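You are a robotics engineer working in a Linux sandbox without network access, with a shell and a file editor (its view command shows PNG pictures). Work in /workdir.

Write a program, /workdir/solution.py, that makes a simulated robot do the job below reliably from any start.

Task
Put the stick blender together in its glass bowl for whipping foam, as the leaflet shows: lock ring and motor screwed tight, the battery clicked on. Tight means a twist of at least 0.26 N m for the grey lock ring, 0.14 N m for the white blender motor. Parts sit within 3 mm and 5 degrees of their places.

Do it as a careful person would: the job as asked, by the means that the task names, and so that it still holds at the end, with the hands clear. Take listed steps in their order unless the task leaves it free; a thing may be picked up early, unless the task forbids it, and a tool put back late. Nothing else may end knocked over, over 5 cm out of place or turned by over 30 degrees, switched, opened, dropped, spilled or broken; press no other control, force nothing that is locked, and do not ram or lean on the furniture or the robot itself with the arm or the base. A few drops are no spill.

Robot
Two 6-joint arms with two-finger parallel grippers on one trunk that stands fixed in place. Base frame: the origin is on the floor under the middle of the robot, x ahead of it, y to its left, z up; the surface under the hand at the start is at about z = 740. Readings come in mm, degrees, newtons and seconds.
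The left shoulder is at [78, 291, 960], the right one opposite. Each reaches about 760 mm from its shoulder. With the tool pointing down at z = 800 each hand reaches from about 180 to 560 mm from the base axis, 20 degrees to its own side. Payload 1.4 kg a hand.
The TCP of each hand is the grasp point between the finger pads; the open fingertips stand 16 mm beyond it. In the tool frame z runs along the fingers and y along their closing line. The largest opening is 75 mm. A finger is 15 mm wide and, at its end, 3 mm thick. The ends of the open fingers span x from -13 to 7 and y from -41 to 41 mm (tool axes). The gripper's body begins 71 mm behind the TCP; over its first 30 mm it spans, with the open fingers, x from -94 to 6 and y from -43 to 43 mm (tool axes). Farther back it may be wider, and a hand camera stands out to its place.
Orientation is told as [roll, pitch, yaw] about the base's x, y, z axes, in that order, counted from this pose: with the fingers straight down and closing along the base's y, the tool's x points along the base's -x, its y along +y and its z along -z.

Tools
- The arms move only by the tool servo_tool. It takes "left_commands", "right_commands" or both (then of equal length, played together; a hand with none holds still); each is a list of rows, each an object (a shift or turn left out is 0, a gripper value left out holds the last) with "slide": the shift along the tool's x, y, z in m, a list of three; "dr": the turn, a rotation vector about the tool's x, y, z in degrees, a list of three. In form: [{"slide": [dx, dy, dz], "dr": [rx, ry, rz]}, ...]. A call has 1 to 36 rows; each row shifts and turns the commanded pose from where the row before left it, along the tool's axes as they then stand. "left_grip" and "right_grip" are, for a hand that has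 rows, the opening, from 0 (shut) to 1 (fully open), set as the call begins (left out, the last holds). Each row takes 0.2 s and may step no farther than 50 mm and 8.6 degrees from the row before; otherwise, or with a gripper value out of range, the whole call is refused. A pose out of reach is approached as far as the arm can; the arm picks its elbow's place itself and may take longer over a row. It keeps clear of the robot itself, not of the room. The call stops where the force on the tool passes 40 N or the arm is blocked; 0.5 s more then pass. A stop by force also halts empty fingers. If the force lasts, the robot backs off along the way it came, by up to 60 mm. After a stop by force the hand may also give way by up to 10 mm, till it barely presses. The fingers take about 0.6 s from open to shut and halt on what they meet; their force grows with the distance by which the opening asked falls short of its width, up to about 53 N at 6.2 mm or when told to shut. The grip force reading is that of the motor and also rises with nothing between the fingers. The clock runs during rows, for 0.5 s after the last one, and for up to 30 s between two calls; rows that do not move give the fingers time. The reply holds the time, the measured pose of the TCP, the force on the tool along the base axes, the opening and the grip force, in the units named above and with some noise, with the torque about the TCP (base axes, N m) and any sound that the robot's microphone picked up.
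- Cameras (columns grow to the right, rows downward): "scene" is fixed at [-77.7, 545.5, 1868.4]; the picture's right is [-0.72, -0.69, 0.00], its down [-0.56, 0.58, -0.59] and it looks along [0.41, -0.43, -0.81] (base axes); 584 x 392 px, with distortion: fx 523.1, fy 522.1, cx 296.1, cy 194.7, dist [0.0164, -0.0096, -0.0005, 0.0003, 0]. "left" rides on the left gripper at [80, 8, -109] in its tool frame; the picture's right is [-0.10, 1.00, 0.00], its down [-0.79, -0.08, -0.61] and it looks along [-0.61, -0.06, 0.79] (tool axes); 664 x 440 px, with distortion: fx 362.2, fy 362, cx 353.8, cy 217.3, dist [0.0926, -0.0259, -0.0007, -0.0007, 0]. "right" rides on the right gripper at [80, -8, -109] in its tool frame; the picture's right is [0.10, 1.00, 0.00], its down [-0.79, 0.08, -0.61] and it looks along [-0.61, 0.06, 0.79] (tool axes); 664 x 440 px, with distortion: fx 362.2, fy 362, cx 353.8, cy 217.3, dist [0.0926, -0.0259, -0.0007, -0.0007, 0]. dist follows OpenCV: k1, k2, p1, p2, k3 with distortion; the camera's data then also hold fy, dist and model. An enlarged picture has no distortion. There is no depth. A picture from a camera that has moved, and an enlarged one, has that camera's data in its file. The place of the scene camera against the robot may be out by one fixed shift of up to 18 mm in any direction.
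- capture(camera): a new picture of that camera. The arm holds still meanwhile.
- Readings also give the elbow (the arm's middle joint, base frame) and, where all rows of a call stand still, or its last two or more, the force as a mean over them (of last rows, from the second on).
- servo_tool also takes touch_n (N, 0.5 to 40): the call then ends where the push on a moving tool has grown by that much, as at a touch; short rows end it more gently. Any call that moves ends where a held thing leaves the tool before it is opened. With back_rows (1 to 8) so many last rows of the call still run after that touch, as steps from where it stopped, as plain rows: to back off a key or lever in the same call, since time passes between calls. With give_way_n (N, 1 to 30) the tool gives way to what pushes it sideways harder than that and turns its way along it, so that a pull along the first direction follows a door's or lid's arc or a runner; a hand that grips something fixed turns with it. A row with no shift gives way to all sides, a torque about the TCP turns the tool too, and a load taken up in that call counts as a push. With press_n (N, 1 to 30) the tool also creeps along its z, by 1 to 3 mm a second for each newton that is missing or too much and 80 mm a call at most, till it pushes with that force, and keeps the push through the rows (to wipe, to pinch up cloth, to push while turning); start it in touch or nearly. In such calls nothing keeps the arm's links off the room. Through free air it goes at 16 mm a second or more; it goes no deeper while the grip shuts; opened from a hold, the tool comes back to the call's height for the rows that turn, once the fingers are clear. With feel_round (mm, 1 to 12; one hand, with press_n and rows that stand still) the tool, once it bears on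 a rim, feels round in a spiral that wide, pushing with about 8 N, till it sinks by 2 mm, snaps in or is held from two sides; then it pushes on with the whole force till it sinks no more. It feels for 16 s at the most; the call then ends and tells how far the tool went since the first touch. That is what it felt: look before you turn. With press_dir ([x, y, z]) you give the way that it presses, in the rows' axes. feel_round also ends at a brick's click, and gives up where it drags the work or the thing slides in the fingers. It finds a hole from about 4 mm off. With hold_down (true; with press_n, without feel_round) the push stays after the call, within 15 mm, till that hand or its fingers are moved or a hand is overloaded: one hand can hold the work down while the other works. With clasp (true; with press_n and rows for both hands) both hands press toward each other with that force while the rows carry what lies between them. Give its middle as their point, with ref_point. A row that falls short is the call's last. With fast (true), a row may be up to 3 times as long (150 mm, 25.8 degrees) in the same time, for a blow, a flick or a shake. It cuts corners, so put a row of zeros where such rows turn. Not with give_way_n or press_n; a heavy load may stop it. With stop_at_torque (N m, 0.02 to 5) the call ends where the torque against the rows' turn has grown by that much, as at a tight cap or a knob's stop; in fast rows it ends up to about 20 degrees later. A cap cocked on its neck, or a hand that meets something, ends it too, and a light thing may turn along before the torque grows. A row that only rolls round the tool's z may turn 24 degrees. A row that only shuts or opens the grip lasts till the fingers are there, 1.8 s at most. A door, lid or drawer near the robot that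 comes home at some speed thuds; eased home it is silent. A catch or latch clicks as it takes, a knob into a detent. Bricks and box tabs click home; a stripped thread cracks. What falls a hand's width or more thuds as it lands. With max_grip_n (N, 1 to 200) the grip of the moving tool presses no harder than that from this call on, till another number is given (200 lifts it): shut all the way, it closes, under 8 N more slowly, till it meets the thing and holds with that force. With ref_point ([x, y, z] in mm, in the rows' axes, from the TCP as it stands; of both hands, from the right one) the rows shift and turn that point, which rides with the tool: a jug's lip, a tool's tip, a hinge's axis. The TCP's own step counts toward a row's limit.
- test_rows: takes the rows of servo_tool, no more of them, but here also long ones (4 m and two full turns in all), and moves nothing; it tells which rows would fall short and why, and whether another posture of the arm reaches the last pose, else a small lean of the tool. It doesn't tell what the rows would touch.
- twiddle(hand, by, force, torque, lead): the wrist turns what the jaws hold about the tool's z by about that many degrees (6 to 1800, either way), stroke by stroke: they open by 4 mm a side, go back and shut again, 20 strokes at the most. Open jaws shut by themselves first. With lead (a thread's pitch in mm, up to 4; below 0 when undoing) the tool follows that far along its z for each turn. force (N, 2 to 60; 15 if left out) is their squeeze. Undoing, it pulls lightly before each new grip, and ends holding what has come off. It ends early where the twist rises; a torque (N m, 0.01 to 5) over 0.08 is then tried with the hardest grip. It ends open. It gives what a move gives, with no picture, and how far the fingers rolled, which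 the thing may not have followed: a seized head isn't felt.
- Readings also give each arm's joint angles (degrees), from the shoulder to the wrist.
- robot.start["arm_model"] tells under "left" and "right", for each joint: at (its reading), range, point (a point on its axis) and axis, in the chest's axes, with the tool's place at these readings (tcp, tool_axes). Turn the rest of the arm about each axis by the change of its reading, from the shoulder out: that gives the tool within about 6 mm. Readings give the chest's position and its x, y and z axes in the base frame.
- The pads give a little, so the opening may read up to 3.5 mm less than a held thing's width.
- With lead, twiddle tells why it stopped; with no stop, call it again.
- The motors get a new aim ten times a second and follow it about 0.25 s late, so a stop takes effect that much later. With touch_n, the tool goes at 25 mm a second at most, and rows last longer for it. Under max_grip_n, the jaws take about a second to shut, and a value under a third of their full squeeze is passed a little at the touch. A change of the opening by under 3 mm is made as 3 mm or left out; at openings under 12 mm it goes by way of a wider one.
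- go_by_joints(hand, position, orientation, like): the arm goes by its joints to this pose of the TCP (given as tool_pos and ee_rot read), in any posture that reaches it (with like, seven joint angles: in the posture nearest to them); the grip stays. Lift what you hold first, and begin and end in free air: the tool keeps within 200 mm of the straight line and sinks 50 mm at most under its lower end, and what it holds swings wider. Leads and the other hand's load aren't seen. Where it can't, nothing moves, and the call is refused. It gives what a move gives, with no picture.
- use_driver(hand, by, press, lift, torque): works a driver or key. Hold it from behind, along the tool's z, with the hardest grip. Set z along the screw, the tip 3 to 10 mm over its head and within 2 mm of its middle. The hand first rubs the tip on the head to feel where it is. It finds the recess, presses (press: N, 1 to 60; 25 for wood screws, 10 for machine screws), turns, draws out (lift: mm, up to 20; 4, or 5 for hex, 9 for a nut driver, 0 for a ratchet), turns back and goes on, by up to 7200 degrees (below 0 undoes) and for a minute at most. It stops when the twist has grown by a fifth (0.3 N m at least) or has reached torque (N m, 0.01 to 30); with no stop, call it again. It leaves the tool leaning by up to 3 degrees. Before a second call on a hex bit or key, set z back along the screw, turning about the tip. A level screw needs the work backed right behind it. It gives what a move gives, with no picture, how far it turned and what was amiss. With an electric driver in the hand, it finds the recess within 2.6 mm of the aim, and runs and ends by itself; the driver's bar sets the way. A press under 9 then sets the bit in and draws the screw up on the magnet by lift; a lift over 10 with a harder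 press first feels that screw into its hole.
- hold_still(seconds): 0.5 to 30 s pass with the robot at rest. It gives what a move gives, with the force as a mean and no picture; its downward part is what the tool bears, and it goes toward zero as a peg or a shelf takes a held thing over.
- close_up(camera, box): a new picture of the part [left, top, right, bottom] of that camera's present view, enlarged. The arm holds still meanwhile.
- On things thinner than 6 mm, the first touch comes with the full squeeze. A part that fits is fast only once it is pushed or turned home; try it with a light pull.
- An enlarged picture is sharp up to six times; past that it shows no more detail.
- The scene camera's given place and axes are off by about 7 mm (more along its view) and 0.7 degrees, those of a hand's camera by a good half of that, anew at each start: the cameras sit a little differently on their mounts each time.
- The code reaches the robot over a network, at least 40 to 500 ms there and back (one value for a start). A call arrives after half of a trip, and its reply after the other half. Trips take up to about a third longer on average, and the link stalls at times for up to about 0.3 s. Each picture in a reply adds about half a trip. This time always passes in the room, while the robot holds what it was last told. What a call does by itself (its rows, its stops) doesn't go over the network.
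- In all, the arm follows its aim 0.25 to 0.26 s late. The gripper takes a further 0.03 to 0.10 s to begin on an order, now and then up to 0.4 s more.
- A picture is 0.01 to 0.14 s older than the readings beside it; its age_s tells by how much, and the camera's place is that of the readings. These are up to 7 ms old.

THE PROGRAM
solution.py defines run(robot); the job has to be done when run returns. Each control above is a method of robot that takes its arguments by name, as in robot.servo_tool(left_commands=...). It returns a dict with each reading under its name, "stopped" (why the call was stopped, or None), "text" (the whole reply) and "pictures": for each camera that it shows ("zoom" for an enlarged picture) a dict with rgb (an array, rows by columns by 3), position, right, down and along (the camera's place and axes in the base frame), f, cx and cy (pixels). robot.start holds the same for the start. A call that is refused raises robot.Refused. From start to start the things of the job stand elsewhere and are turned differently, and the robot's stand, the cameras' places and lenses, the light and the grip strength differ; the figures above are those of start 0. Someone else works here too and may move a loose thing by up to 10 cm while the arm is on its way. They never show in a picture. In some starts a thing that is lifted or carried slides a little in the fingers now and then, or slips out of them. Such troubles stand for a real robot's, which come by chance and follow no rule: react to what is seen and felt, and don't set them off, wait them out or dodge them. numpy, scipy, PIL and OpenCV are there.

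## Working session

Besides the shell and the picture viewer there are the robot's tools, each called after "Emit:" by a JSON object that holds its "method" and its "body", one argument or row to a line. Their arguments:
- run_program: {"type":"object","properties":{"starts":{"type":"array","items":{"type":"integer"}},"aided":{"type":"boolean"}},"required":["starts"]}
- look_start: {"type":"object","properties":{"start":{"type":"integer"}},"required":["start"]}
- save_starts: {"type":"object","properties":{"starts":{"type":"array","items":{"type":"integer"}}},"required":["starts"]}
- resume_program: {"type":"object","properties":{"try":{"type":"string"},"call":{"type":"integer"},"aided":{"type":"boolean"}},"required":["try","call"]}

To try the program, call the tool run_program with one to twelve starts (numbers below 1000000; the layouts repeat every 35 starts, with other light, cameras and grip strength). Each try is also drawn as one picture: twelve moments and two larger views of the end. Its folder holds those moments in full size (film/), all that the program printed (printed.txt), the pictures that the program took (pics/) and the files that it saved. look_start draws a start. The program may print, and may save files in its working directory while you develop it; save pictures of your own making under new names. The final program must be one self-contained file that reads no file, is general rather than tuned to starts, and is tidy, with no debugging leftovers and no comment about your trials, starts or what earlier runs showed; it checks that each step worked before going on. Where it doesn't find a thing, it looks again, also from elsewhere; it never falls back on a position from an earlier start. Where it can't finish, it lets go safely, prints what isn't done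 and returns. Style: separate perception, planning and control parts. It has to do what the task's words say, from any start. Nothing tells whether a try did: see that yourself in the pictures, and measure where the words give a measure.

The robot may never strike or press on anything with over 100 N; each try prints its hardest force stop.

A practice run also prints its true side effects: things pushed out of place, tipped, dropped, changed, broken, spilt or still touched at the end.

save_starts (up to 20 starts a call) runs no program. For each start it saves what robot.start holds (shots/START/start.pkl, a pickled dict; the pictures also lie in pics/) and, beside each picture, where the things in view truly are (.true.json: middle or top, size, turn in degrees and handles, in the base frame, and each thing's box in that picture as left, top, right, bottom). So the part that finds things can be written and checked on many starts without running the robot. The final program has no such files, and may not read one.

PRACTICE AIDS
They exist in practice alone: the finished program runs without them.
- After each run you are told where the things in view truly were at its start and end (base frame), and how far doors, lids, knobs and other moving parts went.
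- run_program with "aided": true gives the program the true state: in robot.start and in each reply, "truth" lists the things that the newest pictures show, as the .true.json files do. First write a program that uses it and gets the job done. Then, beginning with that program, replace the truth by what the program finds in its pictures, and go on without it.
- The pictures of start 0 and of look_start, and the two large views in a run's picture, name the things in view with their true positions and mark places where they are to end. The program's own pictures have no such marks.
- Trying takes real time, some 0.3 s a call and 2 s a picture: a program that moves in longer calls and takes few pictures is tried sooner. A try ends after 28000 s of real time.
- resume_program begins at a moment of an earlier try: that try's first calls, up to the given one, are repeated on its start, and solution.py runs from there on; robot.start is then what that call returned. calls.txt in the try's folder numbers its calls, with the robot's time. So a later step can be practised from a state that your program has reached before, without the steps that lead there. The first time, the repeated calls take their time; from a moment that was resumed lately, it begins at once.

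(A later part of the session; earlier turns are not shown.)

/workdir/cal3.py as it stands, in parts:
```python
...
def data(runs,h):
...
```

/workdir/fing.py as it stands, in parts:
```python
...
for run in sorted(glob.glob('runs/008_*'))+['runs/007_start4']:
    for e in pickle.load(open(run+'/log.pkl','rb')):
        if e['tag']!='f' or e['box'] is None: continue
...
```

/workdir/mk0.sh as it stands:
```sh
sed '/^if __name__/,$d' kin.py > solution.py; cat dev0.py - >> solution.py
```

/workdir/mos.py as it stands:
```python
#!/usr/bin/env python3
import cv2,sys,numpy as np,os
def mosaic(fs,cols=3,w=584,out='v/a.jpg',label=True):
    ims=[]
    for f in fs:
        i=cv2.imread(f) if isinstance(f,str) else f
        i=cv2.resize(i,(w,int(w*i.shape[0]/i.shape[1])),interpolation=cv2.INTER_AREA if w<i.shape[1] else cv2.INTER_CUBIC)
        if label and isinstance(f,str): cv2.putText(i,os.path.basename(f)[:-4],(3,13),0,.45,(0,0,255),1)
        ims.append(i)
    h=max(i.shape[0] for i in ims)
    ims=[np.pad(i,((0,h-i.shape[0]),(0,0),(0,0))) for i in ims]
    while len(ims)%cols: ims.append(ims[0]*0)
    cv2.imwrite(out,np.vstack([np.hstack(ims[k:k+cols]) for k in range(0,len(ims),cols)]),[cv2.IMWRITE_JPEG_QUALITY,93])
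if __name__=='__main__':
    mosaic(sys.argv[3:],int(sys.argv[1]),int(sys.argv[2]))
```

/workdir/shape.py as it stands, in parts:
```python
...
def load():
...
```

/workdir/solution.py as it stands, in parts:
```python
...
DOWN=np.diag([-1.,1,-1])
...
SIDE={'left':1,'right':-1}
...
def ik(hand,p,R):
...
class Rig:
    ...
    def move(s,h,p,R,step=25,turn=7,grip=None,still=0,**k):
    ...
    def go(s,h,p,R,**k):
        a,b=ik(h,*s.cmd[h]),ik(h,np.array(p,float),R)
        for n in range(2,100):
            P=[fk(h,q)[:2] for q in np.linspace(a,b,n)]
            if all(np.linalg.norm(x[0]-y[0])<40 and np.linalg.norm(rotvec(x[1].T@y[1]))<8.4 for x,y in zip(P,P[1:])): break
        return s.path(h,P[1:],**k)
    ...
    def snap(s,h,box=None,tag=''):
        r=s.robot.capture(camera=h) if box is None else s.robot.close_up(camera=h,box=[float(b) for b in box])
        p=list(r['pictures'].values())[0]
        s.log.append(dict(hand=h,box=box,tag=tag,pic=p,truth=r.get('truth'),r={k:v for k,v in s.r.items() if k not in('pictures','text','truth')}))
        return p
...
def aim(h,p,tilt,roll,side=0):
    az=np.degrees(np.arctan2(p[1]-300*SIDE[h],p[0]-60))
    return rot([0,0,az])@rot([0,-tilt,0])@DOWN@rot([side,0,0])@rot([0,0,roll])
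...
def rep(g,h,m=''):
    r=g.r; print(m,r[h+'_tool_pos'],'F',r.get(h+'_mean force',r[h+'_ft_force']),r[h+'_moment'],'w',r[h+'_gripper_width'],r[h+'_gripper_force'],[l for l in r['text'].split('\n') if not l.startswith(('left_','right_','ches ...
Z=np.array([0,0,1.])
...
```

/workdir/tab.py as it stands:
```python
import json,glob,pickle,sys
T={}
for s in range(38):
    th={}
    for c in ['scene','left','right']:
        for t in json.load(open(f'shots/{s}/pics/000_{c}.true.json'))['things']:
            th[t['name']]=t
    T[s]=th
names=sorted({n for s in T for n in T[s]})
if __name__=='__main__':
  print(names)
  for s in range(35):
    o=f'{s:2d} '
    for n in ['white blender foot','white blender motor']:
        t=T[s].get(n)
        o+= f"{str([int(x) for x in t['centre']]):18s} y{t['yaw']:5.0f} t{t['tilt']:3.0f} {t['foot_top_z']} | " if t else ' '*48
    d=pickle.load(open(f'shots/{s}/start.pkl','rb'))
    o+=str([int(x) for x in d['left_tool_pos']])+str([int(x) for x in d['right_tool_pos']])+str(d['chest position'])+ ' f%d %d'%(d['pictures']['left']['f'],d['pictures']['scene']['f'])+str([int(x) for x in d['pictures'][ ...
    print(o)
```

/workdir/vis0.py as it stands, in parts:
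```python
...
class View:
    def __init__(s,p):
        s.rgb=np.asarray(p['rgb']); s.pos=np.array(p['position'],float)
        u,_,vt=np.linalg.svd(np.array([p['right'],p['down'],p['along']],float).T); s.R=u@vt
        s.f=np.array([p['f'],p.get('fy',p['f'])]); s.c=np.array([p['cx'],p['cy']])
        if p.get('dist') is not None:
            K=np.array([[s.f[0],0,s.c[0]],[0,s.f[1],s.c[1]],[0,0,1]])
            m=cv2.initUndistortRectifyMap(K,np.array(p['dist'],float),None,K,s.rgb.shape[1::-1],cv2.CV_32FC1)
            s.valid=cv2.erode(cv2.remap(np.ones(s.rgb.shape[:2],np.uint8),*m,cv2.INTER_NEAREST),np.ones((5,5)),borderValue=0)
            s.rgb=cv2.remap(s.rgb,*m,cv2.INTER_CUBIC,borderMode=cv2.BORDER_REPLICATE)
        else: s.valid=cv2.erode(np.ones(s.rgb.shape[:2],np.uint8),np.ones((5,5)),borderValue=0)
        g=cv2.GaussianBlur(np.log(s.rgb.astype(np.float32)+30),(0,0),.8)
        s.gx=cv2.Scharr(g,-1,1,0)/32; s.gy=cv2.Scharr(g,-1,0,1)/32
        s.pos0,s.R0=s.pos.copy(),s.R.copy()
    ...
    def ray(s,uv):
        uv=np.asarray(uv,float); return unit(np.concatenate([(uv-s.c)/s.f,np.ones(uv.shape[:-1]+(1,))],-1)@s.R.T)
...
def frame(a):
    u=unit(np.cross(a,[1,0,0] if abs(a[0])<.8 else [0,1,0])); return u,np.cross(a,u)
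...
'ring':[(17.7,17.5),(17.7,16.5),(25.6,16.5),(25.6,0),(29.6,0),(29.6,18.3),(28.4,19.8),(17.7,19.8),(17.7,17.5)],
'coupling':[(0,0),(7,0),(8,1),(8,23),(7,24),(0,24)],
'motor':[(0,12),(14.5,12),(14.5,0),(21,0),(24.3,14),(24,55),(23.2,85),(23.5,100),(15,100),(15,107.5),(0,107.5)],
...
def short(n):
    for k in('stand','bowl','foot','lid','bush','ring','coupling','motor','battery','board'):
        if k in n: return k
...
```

View /workdir/v/a.jpg

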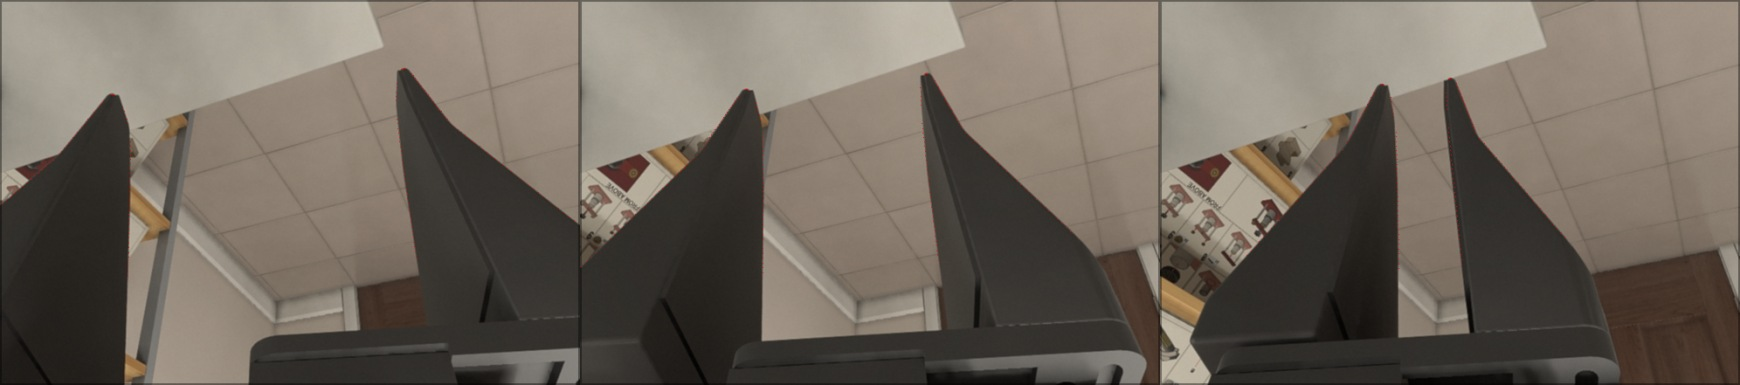

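```bash
cd /workdir && python3 - <<'E'
import pickle
from vis0 import *
V={s:View(pickle.load(open(f'shots/{s}/start.pkl','rb'))['pictures']['scene']) for s in (3,4,5,9)}
def tri(obs):
    A=0;b=0
    for s,uv in obs:
        d=V[s].ray(uv); M=np.eye(3)-np.outer(d,d); A=A+M; b=b+M@V[s].pos
    return np.linalg.solve(A,b).round()
print('beam top',tri([(4,[78,303]),(3,[524,310]),(5,[325,262]),(9,[298,290])]),'bottom',tri([(3,[526,377]),(5,[326,277]),(9,[299,309])]))
def hit(v,uv,z): d=v.ray(uv); return (v.pos+d*(z-v.pos[2])/d[2]).round()
print('table front',hit(V[5],[283,342],740))
for h in SIDE:
    M=[]
    for s in range(35):
        d=pickle.load(open(f'shots/{s}/start.pkl','rb')); v=View(d['pictures'][h]); R=Ro.from_euler('xyz',d[h+'_ee_rot'],degrees=True).as_matrix()@DOWN
        M.append(np.r_[(v.pos-d[h+'_tool_pos'])@R,rotvec(R.T@v.R),v.f,v.c,v.rgb.shape[:2]])
    print(np.mean(M,0).round(2),np.std(M,0).round(2))
E
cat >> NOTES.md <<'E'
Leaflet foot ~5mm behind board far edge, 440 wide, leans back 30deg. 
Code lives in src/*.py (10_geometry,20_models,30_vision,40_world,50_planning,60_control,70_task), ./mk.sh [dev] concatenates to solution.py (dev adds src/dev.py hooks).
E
mkdir -p src && cat > src/10_geometry.py <<'E'
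"""Assembles the foam whipper of the leaflet with two arms and their hand cameras.

The file has five parts: geometry, models of the robot and the things, perception, planning and
control. Lengths are in mm, angles in degrees, forces in N and torques in N m.
"""
import itertools
from dataclasses import dataclass

import cv2
import numpy as np
from scipy.spatial import ConvexHull
from scipy.spatial.transform import Rotation

# ======================================================================================
# Geometry
# ======================================================================================

RAD = np.pi / 180
UP = np.array([0.0, 0.0, 1.0])
LEVEL = np.array([1.0, 1.0, 0.0])


def norm(v):
    return np.sqrt(np.sum(np.square(v), axis=-1))


def unit(v):
    return v / np.maximum(norm(v), 1e-12)[..., None]


def rot(vector):
    """The rotation matrix of a rotation vector."""
    return cv2.Rodrigues(np.asarray(vector, float) * RAD)[0]


def rotvec(matrix):
    return Rotation.from_matrix(matrix).as_rotvec(degrees=True)


def angle_between(a, b):
    return np.arccos(np.clip(unit(a) @ unit(b), -1, 1)) / RAD


def swing(a, b):
    """The shortest rotation that takes direction a to direction b."""
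    return rot(unit(np.cross(a, b) + [1e-9, 0, 0]) * angle_between(a, b))


def heading(v):
    return np.arctan2(v[1], v[0]) / RAD


def lever(offset):
    """Matrix that restates a twist (shift, turn) about a point that lies offset away."""
    x, y, z = offset * RAD
    matrix = np.eye(6)
    matrix[:3, 3:] = [[0, z, -y], [-z, 0, x], [y, -x, 0]]
    return matrix


def reframe(rotation):
    """Matrix that turns a twist's axes."""
    return np.kron(np.eye(2), rotation)


def spread(mm, degrees):
    """Covariance of a twist; each argument is one deviation or one per axis."""
    return np.diag(np.concatenate([np.ones(3) * mm, np.ones(3) * degrees]) ** 2)


class Pose:
    """A rigid placement: origin p and axes R (as columns)."""

    def __init__(self, p=(0, 0, 0), R=None):
        self.p = np.array(p, float)
        self.R = np.eye(3) if R is None else R

    def __matmul__(self, other):
        if isinstance(other, Pose):
            return Pose(self.p + self.R @ other.p, self.R @ other.R)
        return np.asarray(other) @ self.R.T + self.p

    @property
    def axis(self):
        return self.R[:, 2]

    def along(self, height):
        """The point that far along the z axis."""
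        return self.p + self.axis * height

    def inv(self):
        return Pose(-self.p @ self.R, self.R.T)

    def shifted(self, shift):
        return Pose(self.p + shift, self.R)

    def turned(self, rotation, pivot):
        return Pose(pivot + rotation @ (self.p - pivot), rotation @ self.R)

    def nudged(self, twist):
        return Pose(self.p + twist[:3], rot(twist[3:]) @ self.R)

    def twist_to(self, other):
        return np.concatenate([other.p - self.p, rotvec(other.R @ self.R.T)])

    def line_to(self, other, step, turn):
        """Poses on the straight way to another one, no more than step and turn apart."""
        twist = self.twist_to(other)
        count = int(max(norm(twist[:3]) / step, norm(twist[3:]) / turn)) + 1
        return [self.nudged(twist * (i + 1) / count) for i in range(count)]


class Convex:
    """The convex hull of some corners, as something that blocks the view."""

    def __init__(self, corners):
        self.planes = np.unique(ConvexHull(corners).equations.round(4), axis=0)

    def hides(self, points, eye, margin):
        normals, offsets = self.planes[:, :3], self.planes[:, 3] - margin
        outside = points @ normals.T + offsets
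        rate = (eye - points) @ normals.T + 1e-9
        crossing = -outside / rate
        enter = np.where(rate < 0, crossing, 0).max(axis=1)
        leave = np.where(rate > 0, crossing, 1).min(axis=1)
        return np.maximum(enter, 0) < np.minimum(leave, 1)


E
cat > src/20_models.py <<'E'
# ======================================================================================
# Models: the robot
# ======================================================================================

SIDES = {"left": 1, "right": -1}
OTHER = {"left": "right", "right": "left"}
SHOULDER = {side: np.array([60.0, 300.0 * sign, 960.0]) for side, sign in SIDES.items()}
POINTING_DOWN = np.diag([-1.0, 1.0, -1.0])
POINTING_AHEAD = np.array([[0.0, 0.0, 1.0], [0.0, 1.0, 0.0], [-1.0, 0.0, 0.0]])
JOINT_AXES = np.eye(3)[[2, 1, 1, 1, 2, 0]]
JOINT_ZERO = np.array([0, 0, 90, 0, 0, 0])
JOINT_RANGE = np.array([[-148, 148], [-88, 118], [2, 175], [-88, 88], [-88, 88], [-118, 118]])
LINKS = np.array([[20, 0, 0], [0, 0, 264], [245, 0, 60], [74, 0, 0], [0, 0, 0], [166.3, 0, -44]])
HOME_JOINTS = np.array([0.0, 15.0, 90.0, 75.0, 0.0, 0.0])
FULL_OPENING = 75.0
BEAM_FRONT, BEAM_TOP = 140.0, 900.0

# A finger in the tool frame, y counted outward from its pad: corners of three cross-sections,
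# and the edges that its own camera sees against the background.
FINGER_SECTIONS = np.array([
    [[6, 0, 16], [6, 2.8, 16], [-5.5, 0, 16], [-5.5, 2.8, 16]],
    [[6, 0.3, -12], [6, 7.6, -12], [-30, 0.7, -12], [-30, 7.6, -12]],
    [[6.5, 3, -52], [6.5, 24, -52], [-70, 3, -52], [-70, 24, -52]]])
FINGER_EDGES = np.array([
    [[5.88, 3.13, 14], [6.08, 7.56, -11.6]], [[6.08, 7.56, -11.6], [6.29, 21.78, -46]],
    [[-7.09, -0.21, 14], [-33.32, 0.88, -16]], [[-5, 0.05, 16], [3, 0.05, 16]],
    [[5.83, 1, 15.78], [6.07, 2.2, 15.91]]])


def on_finger(points, sign, opening):
    """Finger points in the tool frame, for the finger on that side of the opening."""
    return (points + [0, opening / 2, 0]) * [1, sign, 1]


def box_corners(*ranges):
    return np.array(list(itertools.product(*ranges)), float)


FINGER_HULLS = [Convex(FINGER_SECTIONS[:2].reshape(-1, 3)),
                Convex(FINGER_SECTIONS[1:].reshape(-1, 3)),
                Convex(box_corners((-97, 7), (0, 25), (-63, -48)))]
PALM_HULLS = [Convex(box_corners((-94, 7), (-44, 44), (-100, -58))),
              Convex(box_corners((-76, -12), (-32, 32), (-200, -100)))]


def hand_hides(points, eye, opening, margin):
    """Which points the gripper hides from an eye, all in the tool frame."""
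    hidden = np.any([hull.hides(points, eye, margin) for hull in PALM_HULLS], axis=0)
    for sign, hull in itertools.product((1, -1), FINGER_HULLS):
        mirror, pad = [1, sign, 1], [0, opening / 2, 0]
        hidden |= hull.hides(points * mirror - pad, eye * mirror - pad, margin)
    return hidden


def forward(side, joints):
    """The tool's pose, and a point on each joint's axis with that axis."""
    point, rotation, points, axes = SHOULDER[side], np.eye(3), [], []
    for axis, link, angle in zip(JOINT_AXES, LINKS, joints - JOINT_ZERO):
        points.append(point)
        axes.append(rotation @ axis)
        rotation = rotation @ rot(axis * angle)
        point = point + rotation @ link
    return Pose(point, rotation @ POINTING_AHEAD), np.array(points), np.array(axes)


def inverse(side, tool):
    """Joint angles for a tool pose; beyond reach the elbow comes out as stretched."""
    wrist = tool @ [-44, 0, -166.3] - SHOULDER[side]
    yaw = heading(wrist)
    m = rot(-UP * yaw) @ tool.R @ POINTING_AHEAD.T
    pitch = np.arctan2(-m[2, 0], m[0, 0])
    bend, roll = np.arcsin(np.clip(m[1, 0], -1, 1)), np.arctan2(-m[1, 2], m[1, 1])
    out = norm(wrist[:2]) - LINKS[0, 0] - LINKS[3, 0] * np.cos(pitch)
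    up = wrist[2] + LINKS[3, 0] * np.sin(pitch)
    upper, fore = norm(LINKS[1:3])
    knee = np.arccos(np.clip((out**2 + up**2 - upper**2 - fore**2) / (2 * upper * fore), -1, 1))
    shoulder = np.arctan2(out, up) - np.arctan2(fore * np.sin(knee), upper + fore * np.cos(knee))
    elbow = knee + np.arctan2(LINKS[2, 2], LINKS[2, 0])
    nod = pitch - shoulder - elbow + np.pi / 2
    return np.array([yaw * RAD, shoulder, elbow, nod, bend, roll]) / RAD


def joint_margin(joints):
    """Degrees left to the nearest joint end or to a nearly stretched elbow."""
    return min((joints - JOINT_RANGE[:, 0]).min(), (JOINT_RANGE[:, 1] - joints).min(),
               joints[2] - 24)


def jacobian(side, joints):
    """The tool's twist per degree of each joint (as columns)."""
    tool, points, axes = forward(side, joints)
    return np.hstack([np.cross(axes, tool.p - points) * RAD, axes]).T


def error_basis(side, joints):
    """Twists by which the true tool departs from its reading, one column per cause.

    The causes are offsets of the joints, sag of the two wrist joints, a constant twist and a
    tilt of the arm's base.
    """
    tool, points, axes = forward(side, joints)
    motion = jacobian(side, joints)
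    offsets = motion.copy()
    offsets[:3] -= jacobian(side, HOME_JOINTS)[:3]
    palm = points[4] + 75 * tool.axis
    moments = [0.0074 * (palm - points[3]) + 0.0081 * (points[4] - points[3]),
               0.0074 * (palm - points[4])]
    sag = motion[:, 3:5] * np.sum(np.cross(moments, -UP) * axes[3:5], axis=1)
    tilt = lever(tool.p - forward(side, HOME_JOINTS)[0].p)[:, 3:5]
    return np.hstack([offsets, sag, np.eye(6), tilt])


ERROR_MEAN = np.array([0, 0, 0, 0, 0, 0, 0.35, 0.35, 0, 0, 0, 0, 0, 0, 0, -0.7])
ERROR_DEVIATION = np.array([0.7, 0.9, 0.9, 2.8, 1.2, 1.5, 0.25, 0.25, 2.5, 2.5, 2.5,
                            0.3, 0.5, 0.3, 0.4, 0.6])


def facing_out(side, point, tilt, roll=0.0):
    """A tool pose at a point, tilted from straight down away from the arm's shoulder."""
    outward = rot(UP * heading(point - SHOULDER[side])) @ rot([0, -tilt, 0])
    return Pose(point, outward @ POINTING_DOWN @ rot(UP * roll))


# ======================================================================================
# Models: the things
# ======================================================================================

TABLE_TOP = 740.0
BOARD_HALF = np.array([145.0, 300.0])
BOARD_THICKNESS = 8.0


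class Wire:
    """A shape that shows straight edges."""

    blur = 0.1
    radius = 25.0
    middle = np.zeros(3)

    def __init__(self, segments):
        self.segments = segments

    def visible_segments(self, eye):
        return self.segments

    def outline(self, eye, step):
        """Points on the edges that an eye sees, and the edges' directions there."""
        points, tangents = [], []
        for start, end in self.visible_segments(eye):
            count = max(3, int(norm(end - start) / step))
            points.append(np.linspace(start, end, count + 2)[1:-1])
            tangents.append(np.tile(unit(end - start), (count, 1)))
        return np.vstack(points), np.vstack(tangents)


class Board(Wire):
    """The parts board, with its origin in the middle of its top."""

    blur = 0.5
    radius = 200.0

    def __init__(self):
        corners = np.array([[-1, -1, 0], [1, -1, 0], [1, 1, 0], [-1, 1, 0]]) * [*BOARD_HALF, 0]
        super().__init__(np.stack([corners, np.roll(corners, -1, axis=0)], axis=1))

    def visible_segments(self, eye):
        for start, end in self.segments:
            side_seen = (eye - start) @ np.cross(end - start, UP) > 0
            drop = UP * (BOARD_THICKNESS - 1 if side_seen else 0.7)
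            yield start - drop, end - drop


class Lathe:
    """A solid of revolution about z, with its origin in the middle of its underside.

    profile: corners (radius, height), counter-clockwise round the material
    colour: the colour class that it shows, None for glass
    lying: tilt of its axis and height of its middle when it lies on its side
    blur: how far its true edges may lie from the profile's
    """

    def __init__(self, profile, colour, weight, lying=None, clear=False, blur=0.12):
        self.profile = np.array(profile, float)
        self.colour, self.weight, self.lying = colour, weight, lying
        self.clear, self.blur = clear, blur
        self.radius, self.height = self.profile.max(axis=0)
        self.middle = UP * self.height / 2
        self.sides = np.diff(self.profile, axis=0)
        self.normals = unit(self.sides[:, ::-1] * [1, -1])
        self.skin = self._skin(160)

    def _skin(self, count):
        """Points spread evenly just outside the surface."""
        radii = self.profile[:-1, 0] + self.sides[:, 0] / 2
        area = np.concatenate([[0], np.cumsum(radii * norm(self.sides))])
        place = np.interp((np.arange(count) + 0.5) / count * area[-1], area, np.arange(len(area)))
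        side = place.astype(int)
        r, z = (self.profile[side] + self.sides[side] * (place - side)[:, None]
                + 0.2 * self.normals[side]).T
        turn = np.arange(count) * 137.5 * RAD
        return np.column_stack([r * np.cos(turn), r * np.sin(turn), z])

    def distance(self, points):
        """Distance of points from the surface, negative inside."""
        flat = np.column_stack([norm(points[:, :2]), points[:, 2]])[:, None] - self.profile[:-1]
        share = np.sum(flat * self.sides, axis=2) / np.sum(self.sides**2, axis=1)
        gap = norm(flat - np.clip(share, 0, 1)[..., None] * self.sides).min(axis=1)
        level = flat[..., 1] / (self.sides[:, 1] + 1e-9)
        crossings = (level >= 0) & (level < 1) & (level * self.sides[:, 0] > flat[..., 0])
        return np.where(crossings.sum(axis=1) % 2, -gap, gap)

    def hides(self, points, eye):
        """Which points it hides from an eye: each sight line is cut with each cone of it."""
        if self.clear:
            return np.zeros(len(points), bool)
        sight = eye - points
        rise = np.where(abs(self.sides[:, 1]) < 0.01, 0.01, self.sides[:, 1])
        above = points[:, 2:] - self.profile[:-1, 1]
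        radius = self.profile[:-1, 0] + self.sides[:, 0] / rise * above
        growth = self.sides[:, 0] / rise * sight[:, 2:]
        a = np.sum(sight[:, :2] ** 2, axis=1)[:, None] - growth**2
        b = np.sum(sight[:, :2] * points[:, :2], axis=1)[:, None] - radius * growth
        c = np.sum(points[:, :2] ** 2, axis=1)[:, None] - radius**2
        square = b * b - a * c
        t = (np.multiply.outer([-1, 1], np.sqrt(np.maximum(square, 0))) - b) / (a + 1e-12)
        share = (above + t * sight[:, 2:]) / rise
        return ((square > 0) & (t > 0) & (t < 1) & (share >= 0) & (share <= 1)).any(axis=(0, 2))

    def _rims(self, out, up, step):
        """Rows (turn, radius, height, normal, 0) on the corners that show as edges."""
        for (r, z), before, after in zip(self.profile[1:], self.normals, self.normals[1:]):
            turn = np.linspace(0, 2 * np.pi, max(12, int(2 * np.pi * r / step)), endpoint=False)
            first, second = (n[0] * (out * np.cos(turn) - r) + n[1] * (up - z) > 0
                             for n in (before, after))
            turn = turn[first | second if before @ after < 0.87 else first ^ second]
            yield np.column_stack([turn, np.tile([r, z, *unit(before + after), 0], (len(turn), 1))])

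    def _flanks(self, out, up, step):
        """Rows (turn, radius, height, normal, 1) where the sight lines graze the outside."""
        for corner, side, normal in zip(self.profile, self.sides, self.normals):
            if normal[0] < 1e-3:
                continue
            cosine = (corner[0] - normal[1] * (up - corner[1]) / normal[0]) / out
            count = round(norm(side) / step * out / np.hypot(out, up - corner[1]))
            if abs(cosine) < 1 and count:
                places = corner + np.outer((np.arange(count) + 0.5) / count, side)
                for sign in (1, -1):
                    yield np.column_stack([np.full(count, sign * np.arccos(cosine)), places,
                                           np.tile([*normal, 1], (count, 1))])

    def outline(self, eye, step):
        """Points on the edges that an eye sees, and the edges' directions there."""
        view = norm(eye[:2]) + 1e-6, eye[2], step
        turn, r, z, n_r, n_z, flank = np.vstack([*self._rims(*view), *self._flanks(*view)]).T[..., None]
        turn = turn + heading(eye) * RAD
        outward = np.hstack([np.cos(turn), np.sin(turn), 0 * turn])
        points = r * outward + z * UP
        tangents = np.where(flank > 0, n_r * UP - n_z * outward, outward[:, [1, 0, 2]] * [-1, 1, 0])
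        seen = ~self.hides(points + 0.15 * (n_r * outward + n_z * UP), eye)
        return points[seen], tangents[seen]


SHAPES = {
    "stand": Lathe([(0, 0), (62.8, 0), (62.8, 15.6), (46, 15.6), (46, 8.3), (0, 8.3)], "dark", 3.0),
    "bowl": Lathe([(0, 0), (42, 0), (42, 6), (58.4, 16.7), (71, 32.5), (79, 53), (83.4, 72.4),
                   (80.5, 72.4), (76, 53), (68, 34), (56, 19), (38, 9), (0, 7)],
                  None, 3.5, clear=True, blur=0.7),
    "foot": Lathe([(0, 20), (27, 6), (27, 0), (29, 0), (29, 10), (27.5, 17), (23.6, 23.7),
                   (18.5, 29.2), (12.5, 33), (12.3, 38), (17, 62), (17, 118.5), (14, 118.5),
                   (14, 131.5), (8.4, 131.5), (8.4, 118), (0, 118)], "light", 1.0, (96.5, 23)),
    "lid": Lathe([(22, 7), (22, 6.5), (86.8, 6.5), (86.8, 9.5), (24.9, 9.5), (24.9, 27.5),
                  (22, 27.5), (22, 7)], "light", 1.0, clear=True, blur=0.2),
    "bush": Lathe([(17.4, 1), (17.4, 0), (21.3, 0), (21.3, 14), (24.5, 14), (24.5, 18),
                   (17.4, 18), (17.4, 1)], "teal", 0.1),
    "ring": Lathe([(17.7, 17.5), (17.7, 16.5), (25.6, 16.5), (25.6, 0), (29.6, 0), (29.6, 18.3),
                   (28.4, 19.8), (17.7, 19.8), (17.7, 17.5)], "plain", 0.2),
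    "coupling": Lathe([(0, 0), (7, 0), (8, 1), (8, 23), (7, 24), (0, 24)], "dark", 0.1, (90, 8)),
    "motor": Lathe([(0, 12), (14.5, 12), (14.5, 0), (21, 0), (24.3, 14), (24, 55), (23.2, 85),
                    (23.5, 100), (15, 100), (15, 107.5), (0, 107.5)], "light", 2.0, (91, 24)),
    "battery": Lathe([(0, 8), (15.5, 8), (15.5, 0), (23.5, 0), (23.5, 40.3), (12, 41.9),
                      (0, 42.1)], "teal", 1.0, (90, 23.5)),
}


E
cat > src/30_vision.py <<'E'
# ======================================================================================
# Perception: pictures and the fit of a shape's edges to them
# ======================================================================================

class Picture:
    """An undistorted picture with its camera. pose is the best guess of where that stood."""

    DIRECTIONS = 8

    def __init__(self, data):
        left, _, right = np.linalg.svd(np.array([data[k] for k in ("right", "down", "along")]).T)
        self.pose = self.read_pose = Pose(data["position"], left @ right)
        self.focal = np.array([data["f"], data.get("fy", data["f"])])
        self.centre = np.array([data["cx"], data["cy"]])
        rgb = np.ascontiguousarray(data["rgb"], np.uint8)
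        self.size = np.array(rgb.shape[1::-1])
        inside = np.ones(rgb.shape[:2], np.uint8)
        if data.get("dist") is not None:
            lens = np.diag([*self.focal, 1.0])
            lens[:2, 2] = self.centre
            maps = cv2.initUndistortRectifyMap(lens, np.array(data["dist"], float), None, lens,
                                               rgb.shape[1::-1], cv2.CV_32FC1)
            inside = cv2.remap(inside, *maps, cv2.INTER_NEAREST)
            rgb = cv2.remap(rgb, *maps, cv2.INTER_CUBIC, borderMode=cv2.BORDER_REPLICATE)
        self.inside = cv2.erode(inside, np.ones((7, 7)), borderValue=0)
        self.tone = cv2.GaussianBlur(np.log(rgb.astype(np.float32) + 30), (0, 0), 0.8)
        self.slopes = [cv2.Scharr(self.tone, -1, *order) / 32 for order in ((1, 0), (0, 1))]
        self.grain = max(0.008, 2.5 * float(np.median(norm(self.slopes[0][::3, ::3]))))
        self.hands = []

    def project(self, points):
        local = (points - self.pose.p) @ self.pose.R
        return local[..., :2] / np.maximum(local[..., 2:], 1) * self.focal + self.centre

    def rays(self, pixels):
        flat = (pixels - self.centre) / self.focal
        return unit(np.concatenate([flat, np.ones_like(flat[..., :1])], axis=-1)) @ self.pose.R.T

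    def mm_per_pixel(self, point):
        return max((point - self.pose.p) @ self.pose.axis, 50) / self.focal[0]

    @staticmethod
    def sample(image, pixels):
        grid = pixels.astype(np.float32).reshape(len(pixels), -1, 2)
        values = cv2.remap(image, grid, None, cv2.INTER_LINEAR)
        return values.reshape(pixels.shape[:-1] + image.shape[2:])

    def behind_hands(self, points, margin):
        hidden = np.zeros(len(points), bool)
        for tool, opening in self.hands:
            local = tool.inv()
            hidden |= hand_hides(local @ points, local @ self.pose.p, opening, margin)
        return hidden

    def shows(self, points, blockers=()):
        """Which points lie in the picture, behind neither a hand nor one of the blockers."""
        seen = (self.sample(self.inside, self.project(points)) > 0) & ~self.behind_hands(points, 1.0)
        for shape, pose in blockers:
            local = pose.inv()
            seen &= ~shape.hides(local @ points, local @ self.pose.p)
        return seen

    def unblocked(self):
        """Mask of the pixels that show the room and not a hand."""
        columns, rows = np.meshgrid(*(np.arange(1.5, n, 4) for n in self.size))
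        far = self.pose.p + 1000 * self.rays(np.column_stack([columns.ravel(), rows.ravel()]))
        free = ~self.behind_hands(far, 2.0).reshape(rows.shape)
        return self.inside * cv2.resize(free.astype(np.uint8), tuple(self.size))

    def colours(self):
        """A mask for each colour class; brightness is judged against the green board's."""
        red, green, blue = np.moveaxis(self.tone, 2, 0)
        teal = (green - red > 0.16) & (blue - red > 0.6 * (green - red))
        board = (green - red > 0.09) & (green - blue > 0.09) & ~teal
        board &= 2 * green - red - blue > 0.28
        level = np.median(green[board] if board.mean() > 0.02 else green - 0.2)
        plain = ~teal & ~board
        return {"teal": teal, "green": board, "plain": plain,
                "dark": plain & (green < level - 0.05), "light": plain & (green > level - 0.15)}

    def edge_strength(self, slope_x, slope_y, normal):
        """The slope across an edge with that normal, and how surely it is such an edge (0 to 1)."""
        across = np.sum((slope_x * normal[..., :1] + slope_y * normal[..., 1:]) ** 2, axis=-1)
        along = np.sum(slope_x**2 + slope_y**2, axis=-1) - across
        return np.sqrt(across), across / (across + 5 * along + self.grain**2)

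    def edge_maps(self):
        """For each direction of the normal, how surely a sharp edge lies within two pixels."""
        sharp = [slope - cv2.GaussianBlur(slope, (0, 0), 2.0) for slope in self.slopes]
        maps = []
        for angle in np.arange(self.DIRECTIONS) * np.pi / self.DIRECTIONS:
            normal = np.array([np.cos(angle), np.sin(angle)], np.float32)
            slope, sure = self.edge_strength(*sharp, normal)
            ridge = slope >= 0.8 * cv2.dilate(slope, np.ones((5, 5)))
            maps.append(cv2.GaussianBlur(cv2.dilate(sure * ridge, np.ones((5, 5))), (0, 0), 1.0))
        return np.array(maps)

    def normals(self, points, tangents):
        """Pixels of edge points, the edges' normals there, and pixels moved along them per mm."""
        pixels = self.project(points)
        normals = unit(self.project(points + 0.1 * tangents) - pixels)[:, ::-1] * [-1, 1]
        local = (points - self.pose.p) @ self.pose.R
        scaled = normals * self.focal
        inward = -np.sum(scaled * local[:, :2], axis=1) / local[:, 2]
        return pixels, normals, np.column_stack([scaled, inward]) / local[:, 2:] @ self.pose.R.T

    def edges_near(self, pixels, normals, reach, count=5):
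        """Offsets along each normal of the clearest edges within reach, and their strengths."""
        reach = max(int(reach), count)
        steps = np.arange(-reach - 3, reach + 4)
        lines = pixels[:, None] + steps[:, None] * normals[:, None]
        sideways = normals[:, None, ::-1] * [1, -1]
        slopes = [sum(self.sample(image, lines + shift * sideways) for shift in (-2, 0, 2)) / 3
                  for image in self.slopes]
        slope, sure = self.edge_strength(*slopes, normals[:, None].astype(np.float32))
        before, here, after = slope[:, 2:-4], slope[:, 3:-3], slope[:, 4:-2]
        peak = (here >= before) & (here > after) & (self.sample(self.inside, lines)[:, 3:-3] > 0)
        crisp = 1 - np.minimum(slope[:, :-6], slope[:, 6:]) / (here + 1e-9)
        strength = peak * sure[:, 3:-3] * np.clip(2.5 * crisp, 0, 1)
        fine = 0.5 * peak * (before - after) / np.minimum(before - 2 * here + after, -1e-9)
        offsets = steps[3:-3] + fine
        best = np.argsort(strength * (abs(offsets) / reach - 4), axis=1)[:, :count]
        return np.take_along_axis(offsets, best, 1), np.take_along_axis(strength, best, 1)

    def green_ends(self, pixels, normals, reach):
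        """Like edges_near, for the places where the board's green ends for good."""
        steps = np.arange(-int(reach), int(reach) + 1)
        lines = pixels[:, None] + steps[:, None] * normals[:, None]
        free = self.unblocked()
        mask = cv2.morphologyEx(self.colours()["green"] * free, cv2.MORPH_OPEN, np.ones((5, 5)))
        green = (self.sample(mask, lines) > 0) & (self.rays(lines)[..., 2] < -0.4)
        ends = np.column_stack([steps[green.argmax(axis=1)], -steps[green[:, ::-1].argmax(axis=1)]])
        beyond = pixels[:, None] + (ends + [-5, 5])[..., None] * normals[:, None]
        sure = self.sample(free, beyond) * (abs(ends) < reach - 2) * green.any(axis=1)[:, None]
        return ends[:, 1:] + 0.5, sure[:, 1:].astype(float)


@dataclass
class Fit:
    """A shape's pose as measured, its covariance, and the share of its outline that was found."""
    pose: Pose
    twist: np.ndarray
    covariance: np.ndarray
    score: float
    seen: float


class EdgeFitter:
    """Finds the pose of a shape near a guess by drawing its outline onto the pictures' edges.

    Many starting poses from the guess's covariance are refined side by side, and the one that
    explains most of the outline wins.
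    """

    POINTS = 260
    STARTS = 96

    def __init__(self, pictures, shape, blockers=(), finder=Picture.edges_near):
        self.pictures, self.shape, self.blockers, self.finder = pictures, shape, blockers, finder
        self.random = np.random.default_rng(0)

    def fit(self, guess, covariance, scales=(1.0, 0.4, 0.12)):
        stiffness = np.linalg.inv(covariance)
        root = np.linalg.cholesky(covariance)
        twist = np.zeros(6)
        for scale in scales:
            found = self._gather(guess.nudged(twist), root * scale)
            if found is None:
                return None
            motion, offsets, strength, seen = found
            starts = self.random.normal(size=(self.STARTS, 6)) @ root.T * scale
            starts *= np.linspace(0, 1, self.STARTS)[:, None] ** 0.5 * 1.4
            width = max(1.5, 0.4 * scale * np.median(norm(motion @ root)))
            steps, weights, targets = self._refine(found, starts, twist, stiffness, width)
            doubt = np.einsum("ki,ij,kj->k", twist + steps, stiffness, twist + steps)
            best = np.argmax(weights.mean(axis=1) - 0.004 * doubt)
            base, twist = twist, twist + steps[best]
        weighted = motion.T * weights[best]
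        noise = np.linalg.inv(weighted @ motion + 1e-3 * stiffness)
        measured = noise @ (weighted @ (targets[best] + motion @ base))
        pose = guess.nudged(twist)
        return Fit(pose, measured, noise + self._model_error(pose), weights[best].mean(), seen)

    def _gather(self, pose, root):
        """For outline points in view: pixels moved per twist, and the edges near them."""
        rows, total, shown = [], 0, 0
        for picture in self.pictures:
            step = 3 * picture.mm_per_pixel(pose @ self.shape.middle)
            points, tangents = self.shape.outline(pose.inv() @ picture.pose.p, step)
            points, tangents = pose @ points, tangents @ pose.R.T
            index = np.flatnonzero(picture.shows(points, self.blockers))
            total, shown = total + len(points), shown + len(index)
            if len(index) < 12:
                continue
            count = min(len(index), max(60, self.POINTS // len(self.pictures)))
            index = index[np.linspace(0, len(index) - 1, count).astype(int)]
            pixels, normals, push = picture.normals(points[index], tangents[index])
            motion = np.hstack([push, np.cross(points[index] - pose.p, push) * RAD])
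            reach = min(250, 3 + 2.5 * np.percentile(norm(motion @ root), 90))
            offsets, strength = self.finder(picture, pixels, normals, reach)
            slack = np.hypot(1.0, 1.5 * self.shape.blur * norm(push))[:, None]
            rows.append((motion / slack, offsets / slack, strength))
        return (*(np.vstack(column) for column in zip(*rows)), shown / total) if rows else None

    @staticmethod
    def _refine(found, steps, twist, stiffness, width):
        """Robust least squares from every start at once, with a narrowing tolerance."""
        motion, offsets, strength, _ = found
        products = (motion[:, :, None] * motion[:, None, :]).reshape(-1, 36)
        rows = np.arange(len(motion))
        for tolerance in [*np.geomspace(width, 1.2, 6), 1.2, 1.2]:
            miss = (offsets - (steps @ motion.T)[..., None]) / tolerance
            fits = strength / (1 + 0.5 * miss * miss) ** 2
            choice = fits.argmax(axis=2)
            weights = np.take_along_axis(fits, choice[..., None], 2)[..., 0]
            targets = offsets[rows, choice]
            pull = 2 * tolerance**2 * stiffness
            steps = np.linalg.solve((weights @ products).reshape(-1, 6, 6) + pull,
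                                    ((weights * targets) @ motion - pull @ twist)[..., None])[..., 0]
        return steps, weights, targets


class TableSearch:
    """Looks for a shape at every place on the table, in several overview pictures at once."""

    CELL, STEP, POINTS = 100, 5, 40

    def __init__(self, pictures, support):
        self.pictures, self.support = pictures, support
        self.layers = [(p.edge_maps(), p.colours(), p.unblocked()) for p in pictures]

    def candidates(self, shape, rests, area, count):
        """The best poses, well apart, within area (two opposite corners).

        rests lists the ways to rest as (rotation, height of the middle over its support).
        """
        ticks = np.arange(-self.CELL / 2, self.CELL / 2, self.STEP)
        grid = np.array(list(itertools.product(ticks, ticks, [0.0])))
        found = []
        for cell in itertools.product(*(np.arange(low + self.CELL / 2, high + self.CELL / 2,
                                                  self.CELL) for low, high in zip(*area))):
            places = grid + [*cell, 0]
            places[:, 2] = self.support(places)
            views = self._best_views(places)
            for rotation, height in rests if views else []:
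                pose = Pose(places.mean(axis=0) + UP * height - rotation @ shape.middle, rotation)
                shifts = places - places.mean(axis=0)
                scores = self.scores(shape, pose, shifts, views)
                for _ in range(2):
                    best = scores.argmax()
                    found.append((scores[best], pose.shifted(shifts[best])))
                    scores[norm(shifts - shifts[best]) < 20] = 0
        chosen = []
        for _, pose in sorted(found, key=lambda item: -item[0]):
            if len(chosen) < count and all(norm(pose.p - other.p) > 14
                                           or angle_between(pose.axis, other.axis) > 25
                                           for other in chosen):
                chosen.append(pose)
        return chosen

    def _best_views(self, places, count=4):
        merit = [Picture.sample(free, picture.project(places)).mean()
                 / norm(places[0] - picture.pose.p)
                 for picture, (_, _, free) in zip(self.pictures, self.layers)]
        return [i for i in np.argsort(merit)[::-1][:count] if merit[i] > 0]

    def _pixel_index(self, picture, points, shifts):
        """Flat pixel index of each point (columns) under each shift (rows)."""
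        local = ((points - picture.pose.p) @ picture.pose.R).T.astype(np.float32)
        moved = (shifts @ picture.pose.R).T.astype(np.float32)
        x, y, z = local[:, None, :] + moved[:, :, None]
        z = np.maximum(z, 1)
        column, row = (np.clip(v / z * float(f) + float(c + 0.5), 0, int(n) - 1).astype(np.int32)
                       for v, f, c, n in zip((x, y), picture.focal, picture.centre, picture.size))
        return row * int(picture.size[0]) + column

    def scores(self, shape, pose, shifts, views):
        """How well edges and colour agree with the shape at a pose, for each of many shifts."""
        agreed, counted = 0.0, self.POINTS / 2
        for view in views:
            picture, (edges, _, free) = self.pictures[view], self.layers[view]
            points, tangents = shape.outline(pose.inv() @ picture.pose.p, shape.radius / 4)
            pick = np.linspace(0, len(points) - 1, self.POINTS).astype(int)
            points, tangents = pose @ points[pick], tangents[pick] @ pose.R.T
            normals = picture.normals(points, tangents)[1]
            direction = np.rint(heading(normals.T) / 180 * len(edges)).astype(int) % len(edges)
            index = self._pixel_index(picture, points, shifts)
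            seen = free.take(index)
            agreed = agreed + np.sum(edges.take(index + direction * free.size) * seen, axis=1)
            counted = counted + seen.sum(axis=1)
        return agreed / counted * self.colour_match(shape, pose, shifts, views)

    def colour_match(self, shape, pose, shifts, views):
        if shape.colour is None:
            return np.ones(len(shifts))
        agreed, counted = 0.0, 1.0
        for view in views:
            picture, (_, colours, free) = self.pictures[view], self.layers[view]
            skin = shape.skin[::4]
            skin = skin[~shape.hides(skin, pose.inv() @ picture.pose.p)]
            index = self._pixel_index(picture, pose @ skin, shifts)
            seen = free.take(index)
            agreed = agreed + np.sum(colours[shape.colour].take(index) * seen, axis=1)
            counted = counted + seen.sum(axis=1)
        return np.minimum(0.1 + 1.2 * agreed / counted, 1)

    def verify(self, shape, pose, lean, blockers):
        """Fits a candidate closely, letting it lean that far; the score includes its colour."""
        middle = pose @ shape.middle
        views = self._best_views(np.vstack([middle, pose @ shape.skin[::8]]))
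        arm = lever(pose.p - middle)
        fitter = EdgeFitter([self.pictures[i] for i in views], shape, blockers)
        fit = fitter.fit(pose, arm @ spread([4, 4, 2.5], lean) @ arm.T, (1.0, 0.3))
        if fit:
            fit.score *= self.colour_match(shape, fit.pose, np.zeros((1, 3)), views)[0]
            fit.score *= min(1.0, fit.seen * len(views))
        return fit


E
cat > src/40_world.py <<'E'
# ======================================================================================
# Perception: the estimate of where the hands and the things truly are
# ======================================================================================

class Filter:
    """A Kalman filter whose state is made of named blocks."""

    def __init__(self):
        self.mean, self.covariance, self.blocks = np.zeros(0), np.zeros((0, 0)), {}

    def __getitem__(self, key):
        return self.mean[self.blocks[key]]

    def reset(self, key, covariance, mean=0.0):
        """Adds a block, or forgets all that was known about it."""
        if key not in self.blocks:
            self.blocks[key] = slice(len(self.mean), len(self.mean) + len(covariance))
            self.mean = np.pad(self.mean, (0, len(covariance)))
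            self.covariance = np.pad(self.covariance, (0, len(covariance)))
        self.fade(key, 0.0, covariance)
        self[key][:] = mean

    def fade(self, key, keep, noise):
        block = self.blocks[key]
        self.mean[block] *= keep
        self.covariance[block, :] *= keep
        self.covariance[:, block] *= keep
        self.covariance[block, block] += noise

    def rows(self, terms):
        """A measurement's matrix, from its dependence on some blocks."""
        matrix = np.zeros((len(terms[0][1]), len(self.mean)))
        for key, part in terms:
            matrix[:, self.blocks[key]] += part
        return matrix

    def predicted(self, rows):
        return rows @ self.covariance @ rows.T

    def surprise(self, rows, innovation, noise):
        return innovation @ np.linalg.solve(self.predicted(rows) + noise, innovation)

    def update(self, rows, innovation, noise):
        gain = np.linalg.solve(self.predicted(rows) + noise, rows @ self.covariance).T
        self.mean += gain @ innovation
        self.covariance -= gain @ rows @ self.covariance
        self.covariance = (self.covariance + self.covariance.T) / 2


@dataclass
class Thing:
    """A thing with its pose, which is in the holder's tool frame while a hand holds it."""
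    shape: object
    pose: Pose
    holder: str = None


class World:
    """What is known of the arms' errors, the cameras' mounts and the things' poses."""

    PLAY = spread(1.1, 0.25)
    LEAST_SCORE = 0.3

    def __init__(self, start):
        self.filter, self.things = Filter(), {}
        self.reading, self.opening, self.mount, self.lens = {}, {}, {}, {}
        for side in SIDES:
            self.reading[side] = read_pose(start, side)
            self.opening[side] = start[f"{side}_gripper_width"]
            self.lens[side] = Picture(start["pictures"][side])
            self.mount[side] = self.reading[side].inv() @ self.lens[side].read_pose
            self.filter.reset((side, "arm"), np.diag(ERROR_DEVIATION**2), ERROR_MEAN)
            self.filter.reset((side, "play"), self.PLAY)
            self.filter.reset((side, "mount"), spread(4.0, 0.3))

    # ---- the hands

    def note_reading(self, side, reading):
        """Takes a new reading; the farther the arm went, the less its last play still holds."""
        moved = self.reading[side].twist_to(reading)
        keep = np.exp(-max(0.0, norm(moved[:3]) / 80 + norm(moved[3:]) / 25 - 0.008))
        self.filter.fade((side, "play"), keep, (1 - keep**2) * self.PLAY)
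        self.reading[side] = reading

    def _arm_error(self, side, reading):
        return error_basis(side, inverse(side, reading)) @ self.filter[side, "arm"]

    def tool(self, side, reading=None):
        """The true pose of a tool: now, or at some other reading."""
        if reading is not None:
            return reading.nudged(self._arm_error(side, reading))
        reading = self.reading[side]
        return reading.nudged(self._arm_error(side, reading) + self.filter[side, "play"])

    def reading_for(self, side, tool):
        """The reading at which a tool truly has that pose."""
        reading = tool
        for _ in range(2):
            reading = tool.nudged(-self._arm_error(side, reading))
        return reading

    def camera(self, side, tool):
        return tool @ self.mount[side].nudged(self.filter[side, "mount"])

    def _tool_terms(self, side, point, sign):
        """How a point that rides with a tool depends on the filter's state."""
        arm = sign * lever(point - self.tool(side).p)
        basis = error_basis(side, inverse(side, self.reading[side]))
        return [((side, "arm"), arm @ basis), ((side, "play"), arm)]

    def _mount_terms(self, side, point):
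        tool = self.tool(side)
        return [((side, "mount"), -lever(point - self.camera(side, tool).p) @ reframe(tool.R))]

    def place_camera(self, side, picture):
        """Gives a picture that was just taken the present estimate of its camera and the hands."""
        picture.pose = self.camera(side, self.tool(side))
        picture.hands = [(self.tool(s), self.opening[s]) for s in SIDES]

    # ---- the things

    def pose(self, name):
        thing = self.things[name]
        return self.tool(thing.holder) @ thing.pose if thing.holder else thing.pose

    def middle(self, name):
        return self.pose(name) @ self.things[name].shape.middle

    def held_by(self, side):
        return next((name for name, thing in self.things.items() if thing.holder == side), None)

    def solids(self, without=()):
        return [(SHAPES[name], self.pose(name)) for name in self.things
                if name in SHAPES and name not in without]

    def put(self, name, pose, covariance, holder=None):
        """Sets a thing's pose in the room anew, with a covariance about its middle."""
        shape = SHAPES[name] if name in SHAPES else Board()
        pose = self.tool(holder).inv() @ pose if holder else pose
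        self.things[name] = Thing(shape, pose, holder)
        self.filter.reset(name, np.zeros((6, 6)))
        self.loosen(name, covariance)

    def loosen(self, name, covariance):
        """Allows for a thing's having moved by that much about its middle."""
        thing = self.things[name]
        arm = lever(-thing.pose.R @ thing.shape.middle)
        self.filter.fade(name, 1.0, arm @ covariance @ arm.T)

    def board_distance(self, points):
        """Level distance of points from the board's edge, negative over the board."""
        beyond = abs((self.pose("board").inv() @ points)[..., :2]) - BOARD_HALF
        return norm(np.maximum(beyond, 0)) + np.minimum(beyond.max(axis=-1), 0)

    def support(self, points):
        """The height of the table or board under points."""
        return self.pose("board").p[2] - BOARD_THICKNESS * (self.board_distance(points) > 0)

    # ---- measurements

    def _update(self, rows, innovation, noise):
        self.filter.update(rows, innovation, noise)
        for name, thing in self.things.items():
            thing.pose = thing.pose.nudged(self.filter[name])
            self.filter[name][:] = 0

    def note_level(self, name, height):
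        """Takes in that a thing stands flat, that high above the board's top."""
        pose, pick = self.pose(name), np.eye(6)[2:5]
        lean = rotvec(swing(pose.axis, UP))
        self._update(self.filter.rows([(name, pick), ("board", -pick)]),
                     np.array([self.pose("board").p[2] + height - pose.p[2], *lean[:2]]),
                     np.diag([0.2, 0.1, 0.1]) ** 2)

    def see_fingers(self, side, picture):
        """Learns how the camera sits on the hand from where it sees the fingers."""
        self.place_camera(side, picture)
        picture.hands = []
        tool = self.tool(side)
        edges = np.vstack([on_finger(FINGER_EDGES, sign, self.opening[side]) for sign in (1, -1)])
        rows = self.filter.rows(self._mount_terms(side, tool.p))
        fit = EdgeFitter([picture], Wire(edges)).fit(
            tool, 1.5 * self.filter.predicted(rows) + spread(0.5, 0.1))
        if fit is None or fit.score < 0.55:
            return None
        self._update(rows, fit.twist, fit.covariance)
        return fit

    def see(self, side, picture, name, slack, finder=Picture.edges_near):
        """Measures a thing in a new picture of a hand's camera; None if it isn't found there.

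        slack is the covariance by which it may have moved unnoticed.
        """
        self.place_camera(side, picture)
        thing, pose = self.things[name], self.pose(name)
        terms = self._tool_terms(side, pose.p, -1) + self._mount_terms(side, pose.p)
        if thing.holder:
            terms += self._tool_terms(thing.holder, pose.p, 1)
        terms.append((name, reframe(self.tool(thing.holder).R if thing.holder else np.eye(3))))
        rows = self.filter.rows(terms)
        arm = lever(-pose.R @ thing.shape.middle)
        fitter = EdgeFitter([picture], thing.shape, self.solids([name]), finder)
        fit = fitter.fit(pose, 1.5 * self.filter.predicted(rows) + arm @ slack @ arm.T)
        if fit is None or fit.score < self.LEAST_SCORE or fit.seen < 0.12:
            return None
        if self.filter.surprise(rows, fit.twist, fit.covariance) > 25:
            if name == "board":
                return None
            self.loosen(name, slack)
        self._update(rows, fit.twist, fit.covariance)
        return fit


def read_pose(reply, side):
    turn = Rotation.from_euler("xyz", reply[f"{side}_ee_rot"], degrees=True).as_matrix()
    return Pose(reply[f"{side}_tool_pos"], turn @ POINTING_DOWN)


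def resting_ways(shape, fallen):
    """Ways for a shape to rest, as (rotation, height of its middle)."""
    ways = [(np.eye(3), shape.height / 2)]
    if shape.lying:
        tilt, height = shape.lying
        step = 10 if shape.height > 50 else 30
        ways += [(rot(UP * yaw) @ rot([0, tilt, 0]), height) for yaw in range(0, 360, step)]
    if fallen:
        ways.append((rot([0, 180, 0]), shape.height / 2))
    return ways


def find_on_table(world, search, name, area, fallen=False):
    """Searches overview pictures for a thing and enters it in the world; tells if it was found."""
    shape, others = SHAPES[name], world.solids([name])
    fits = []
    for pose in search.candidates(shape, resting_ways(shape, fallen), area, 24):
        skin = pose @ shape.skin
        if len(fits) < 10 and all(np.mean(other.distance(place.inv() @ skin) < 2) < 0.2
                                  for other, place in others):
            fits.append(search.verify(shape, pose, 1.5 if shape.radius > 50 else 8.0, others))
    best = max(filter(None, fits), key=lambda fit: fit.score, default=None)
    if best is None or best.score < 0.22:
        return None
    world.put(name, best.pose, spread(2.5, 1.5 if shape.radius > 50 else 4.0))
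    return best


E
cat > t_surv.py <<'E'
# offline test of calibration + search on logged survey pictures
import pickle,sys,time,glob
for f in sorted(glob.glob('src/[1-4]*.py')): exec(open(f).read())
from tab import T
from vis0 import short
from mos import mosaic
np.set_printoptions(precision=1,suppress=True,linewidth=200,sign=' ')
def draw(p,items,rgb=None):
    im=(np.exp(p.tone)-30).clip(0,255).astype(np.uint8)[...,::-1].copy()
    for sh,po in items:
        X=po@sh.outline(po.inv()@p.pose.p,3*p.mm_per_pixel(po.p))[0]
        for u in p.project(X[p.shows(X)]): im[int(round(u[1])),int(round(u[0]))]=(0,0,255)
    return im
for run in sys.argv[1:]:
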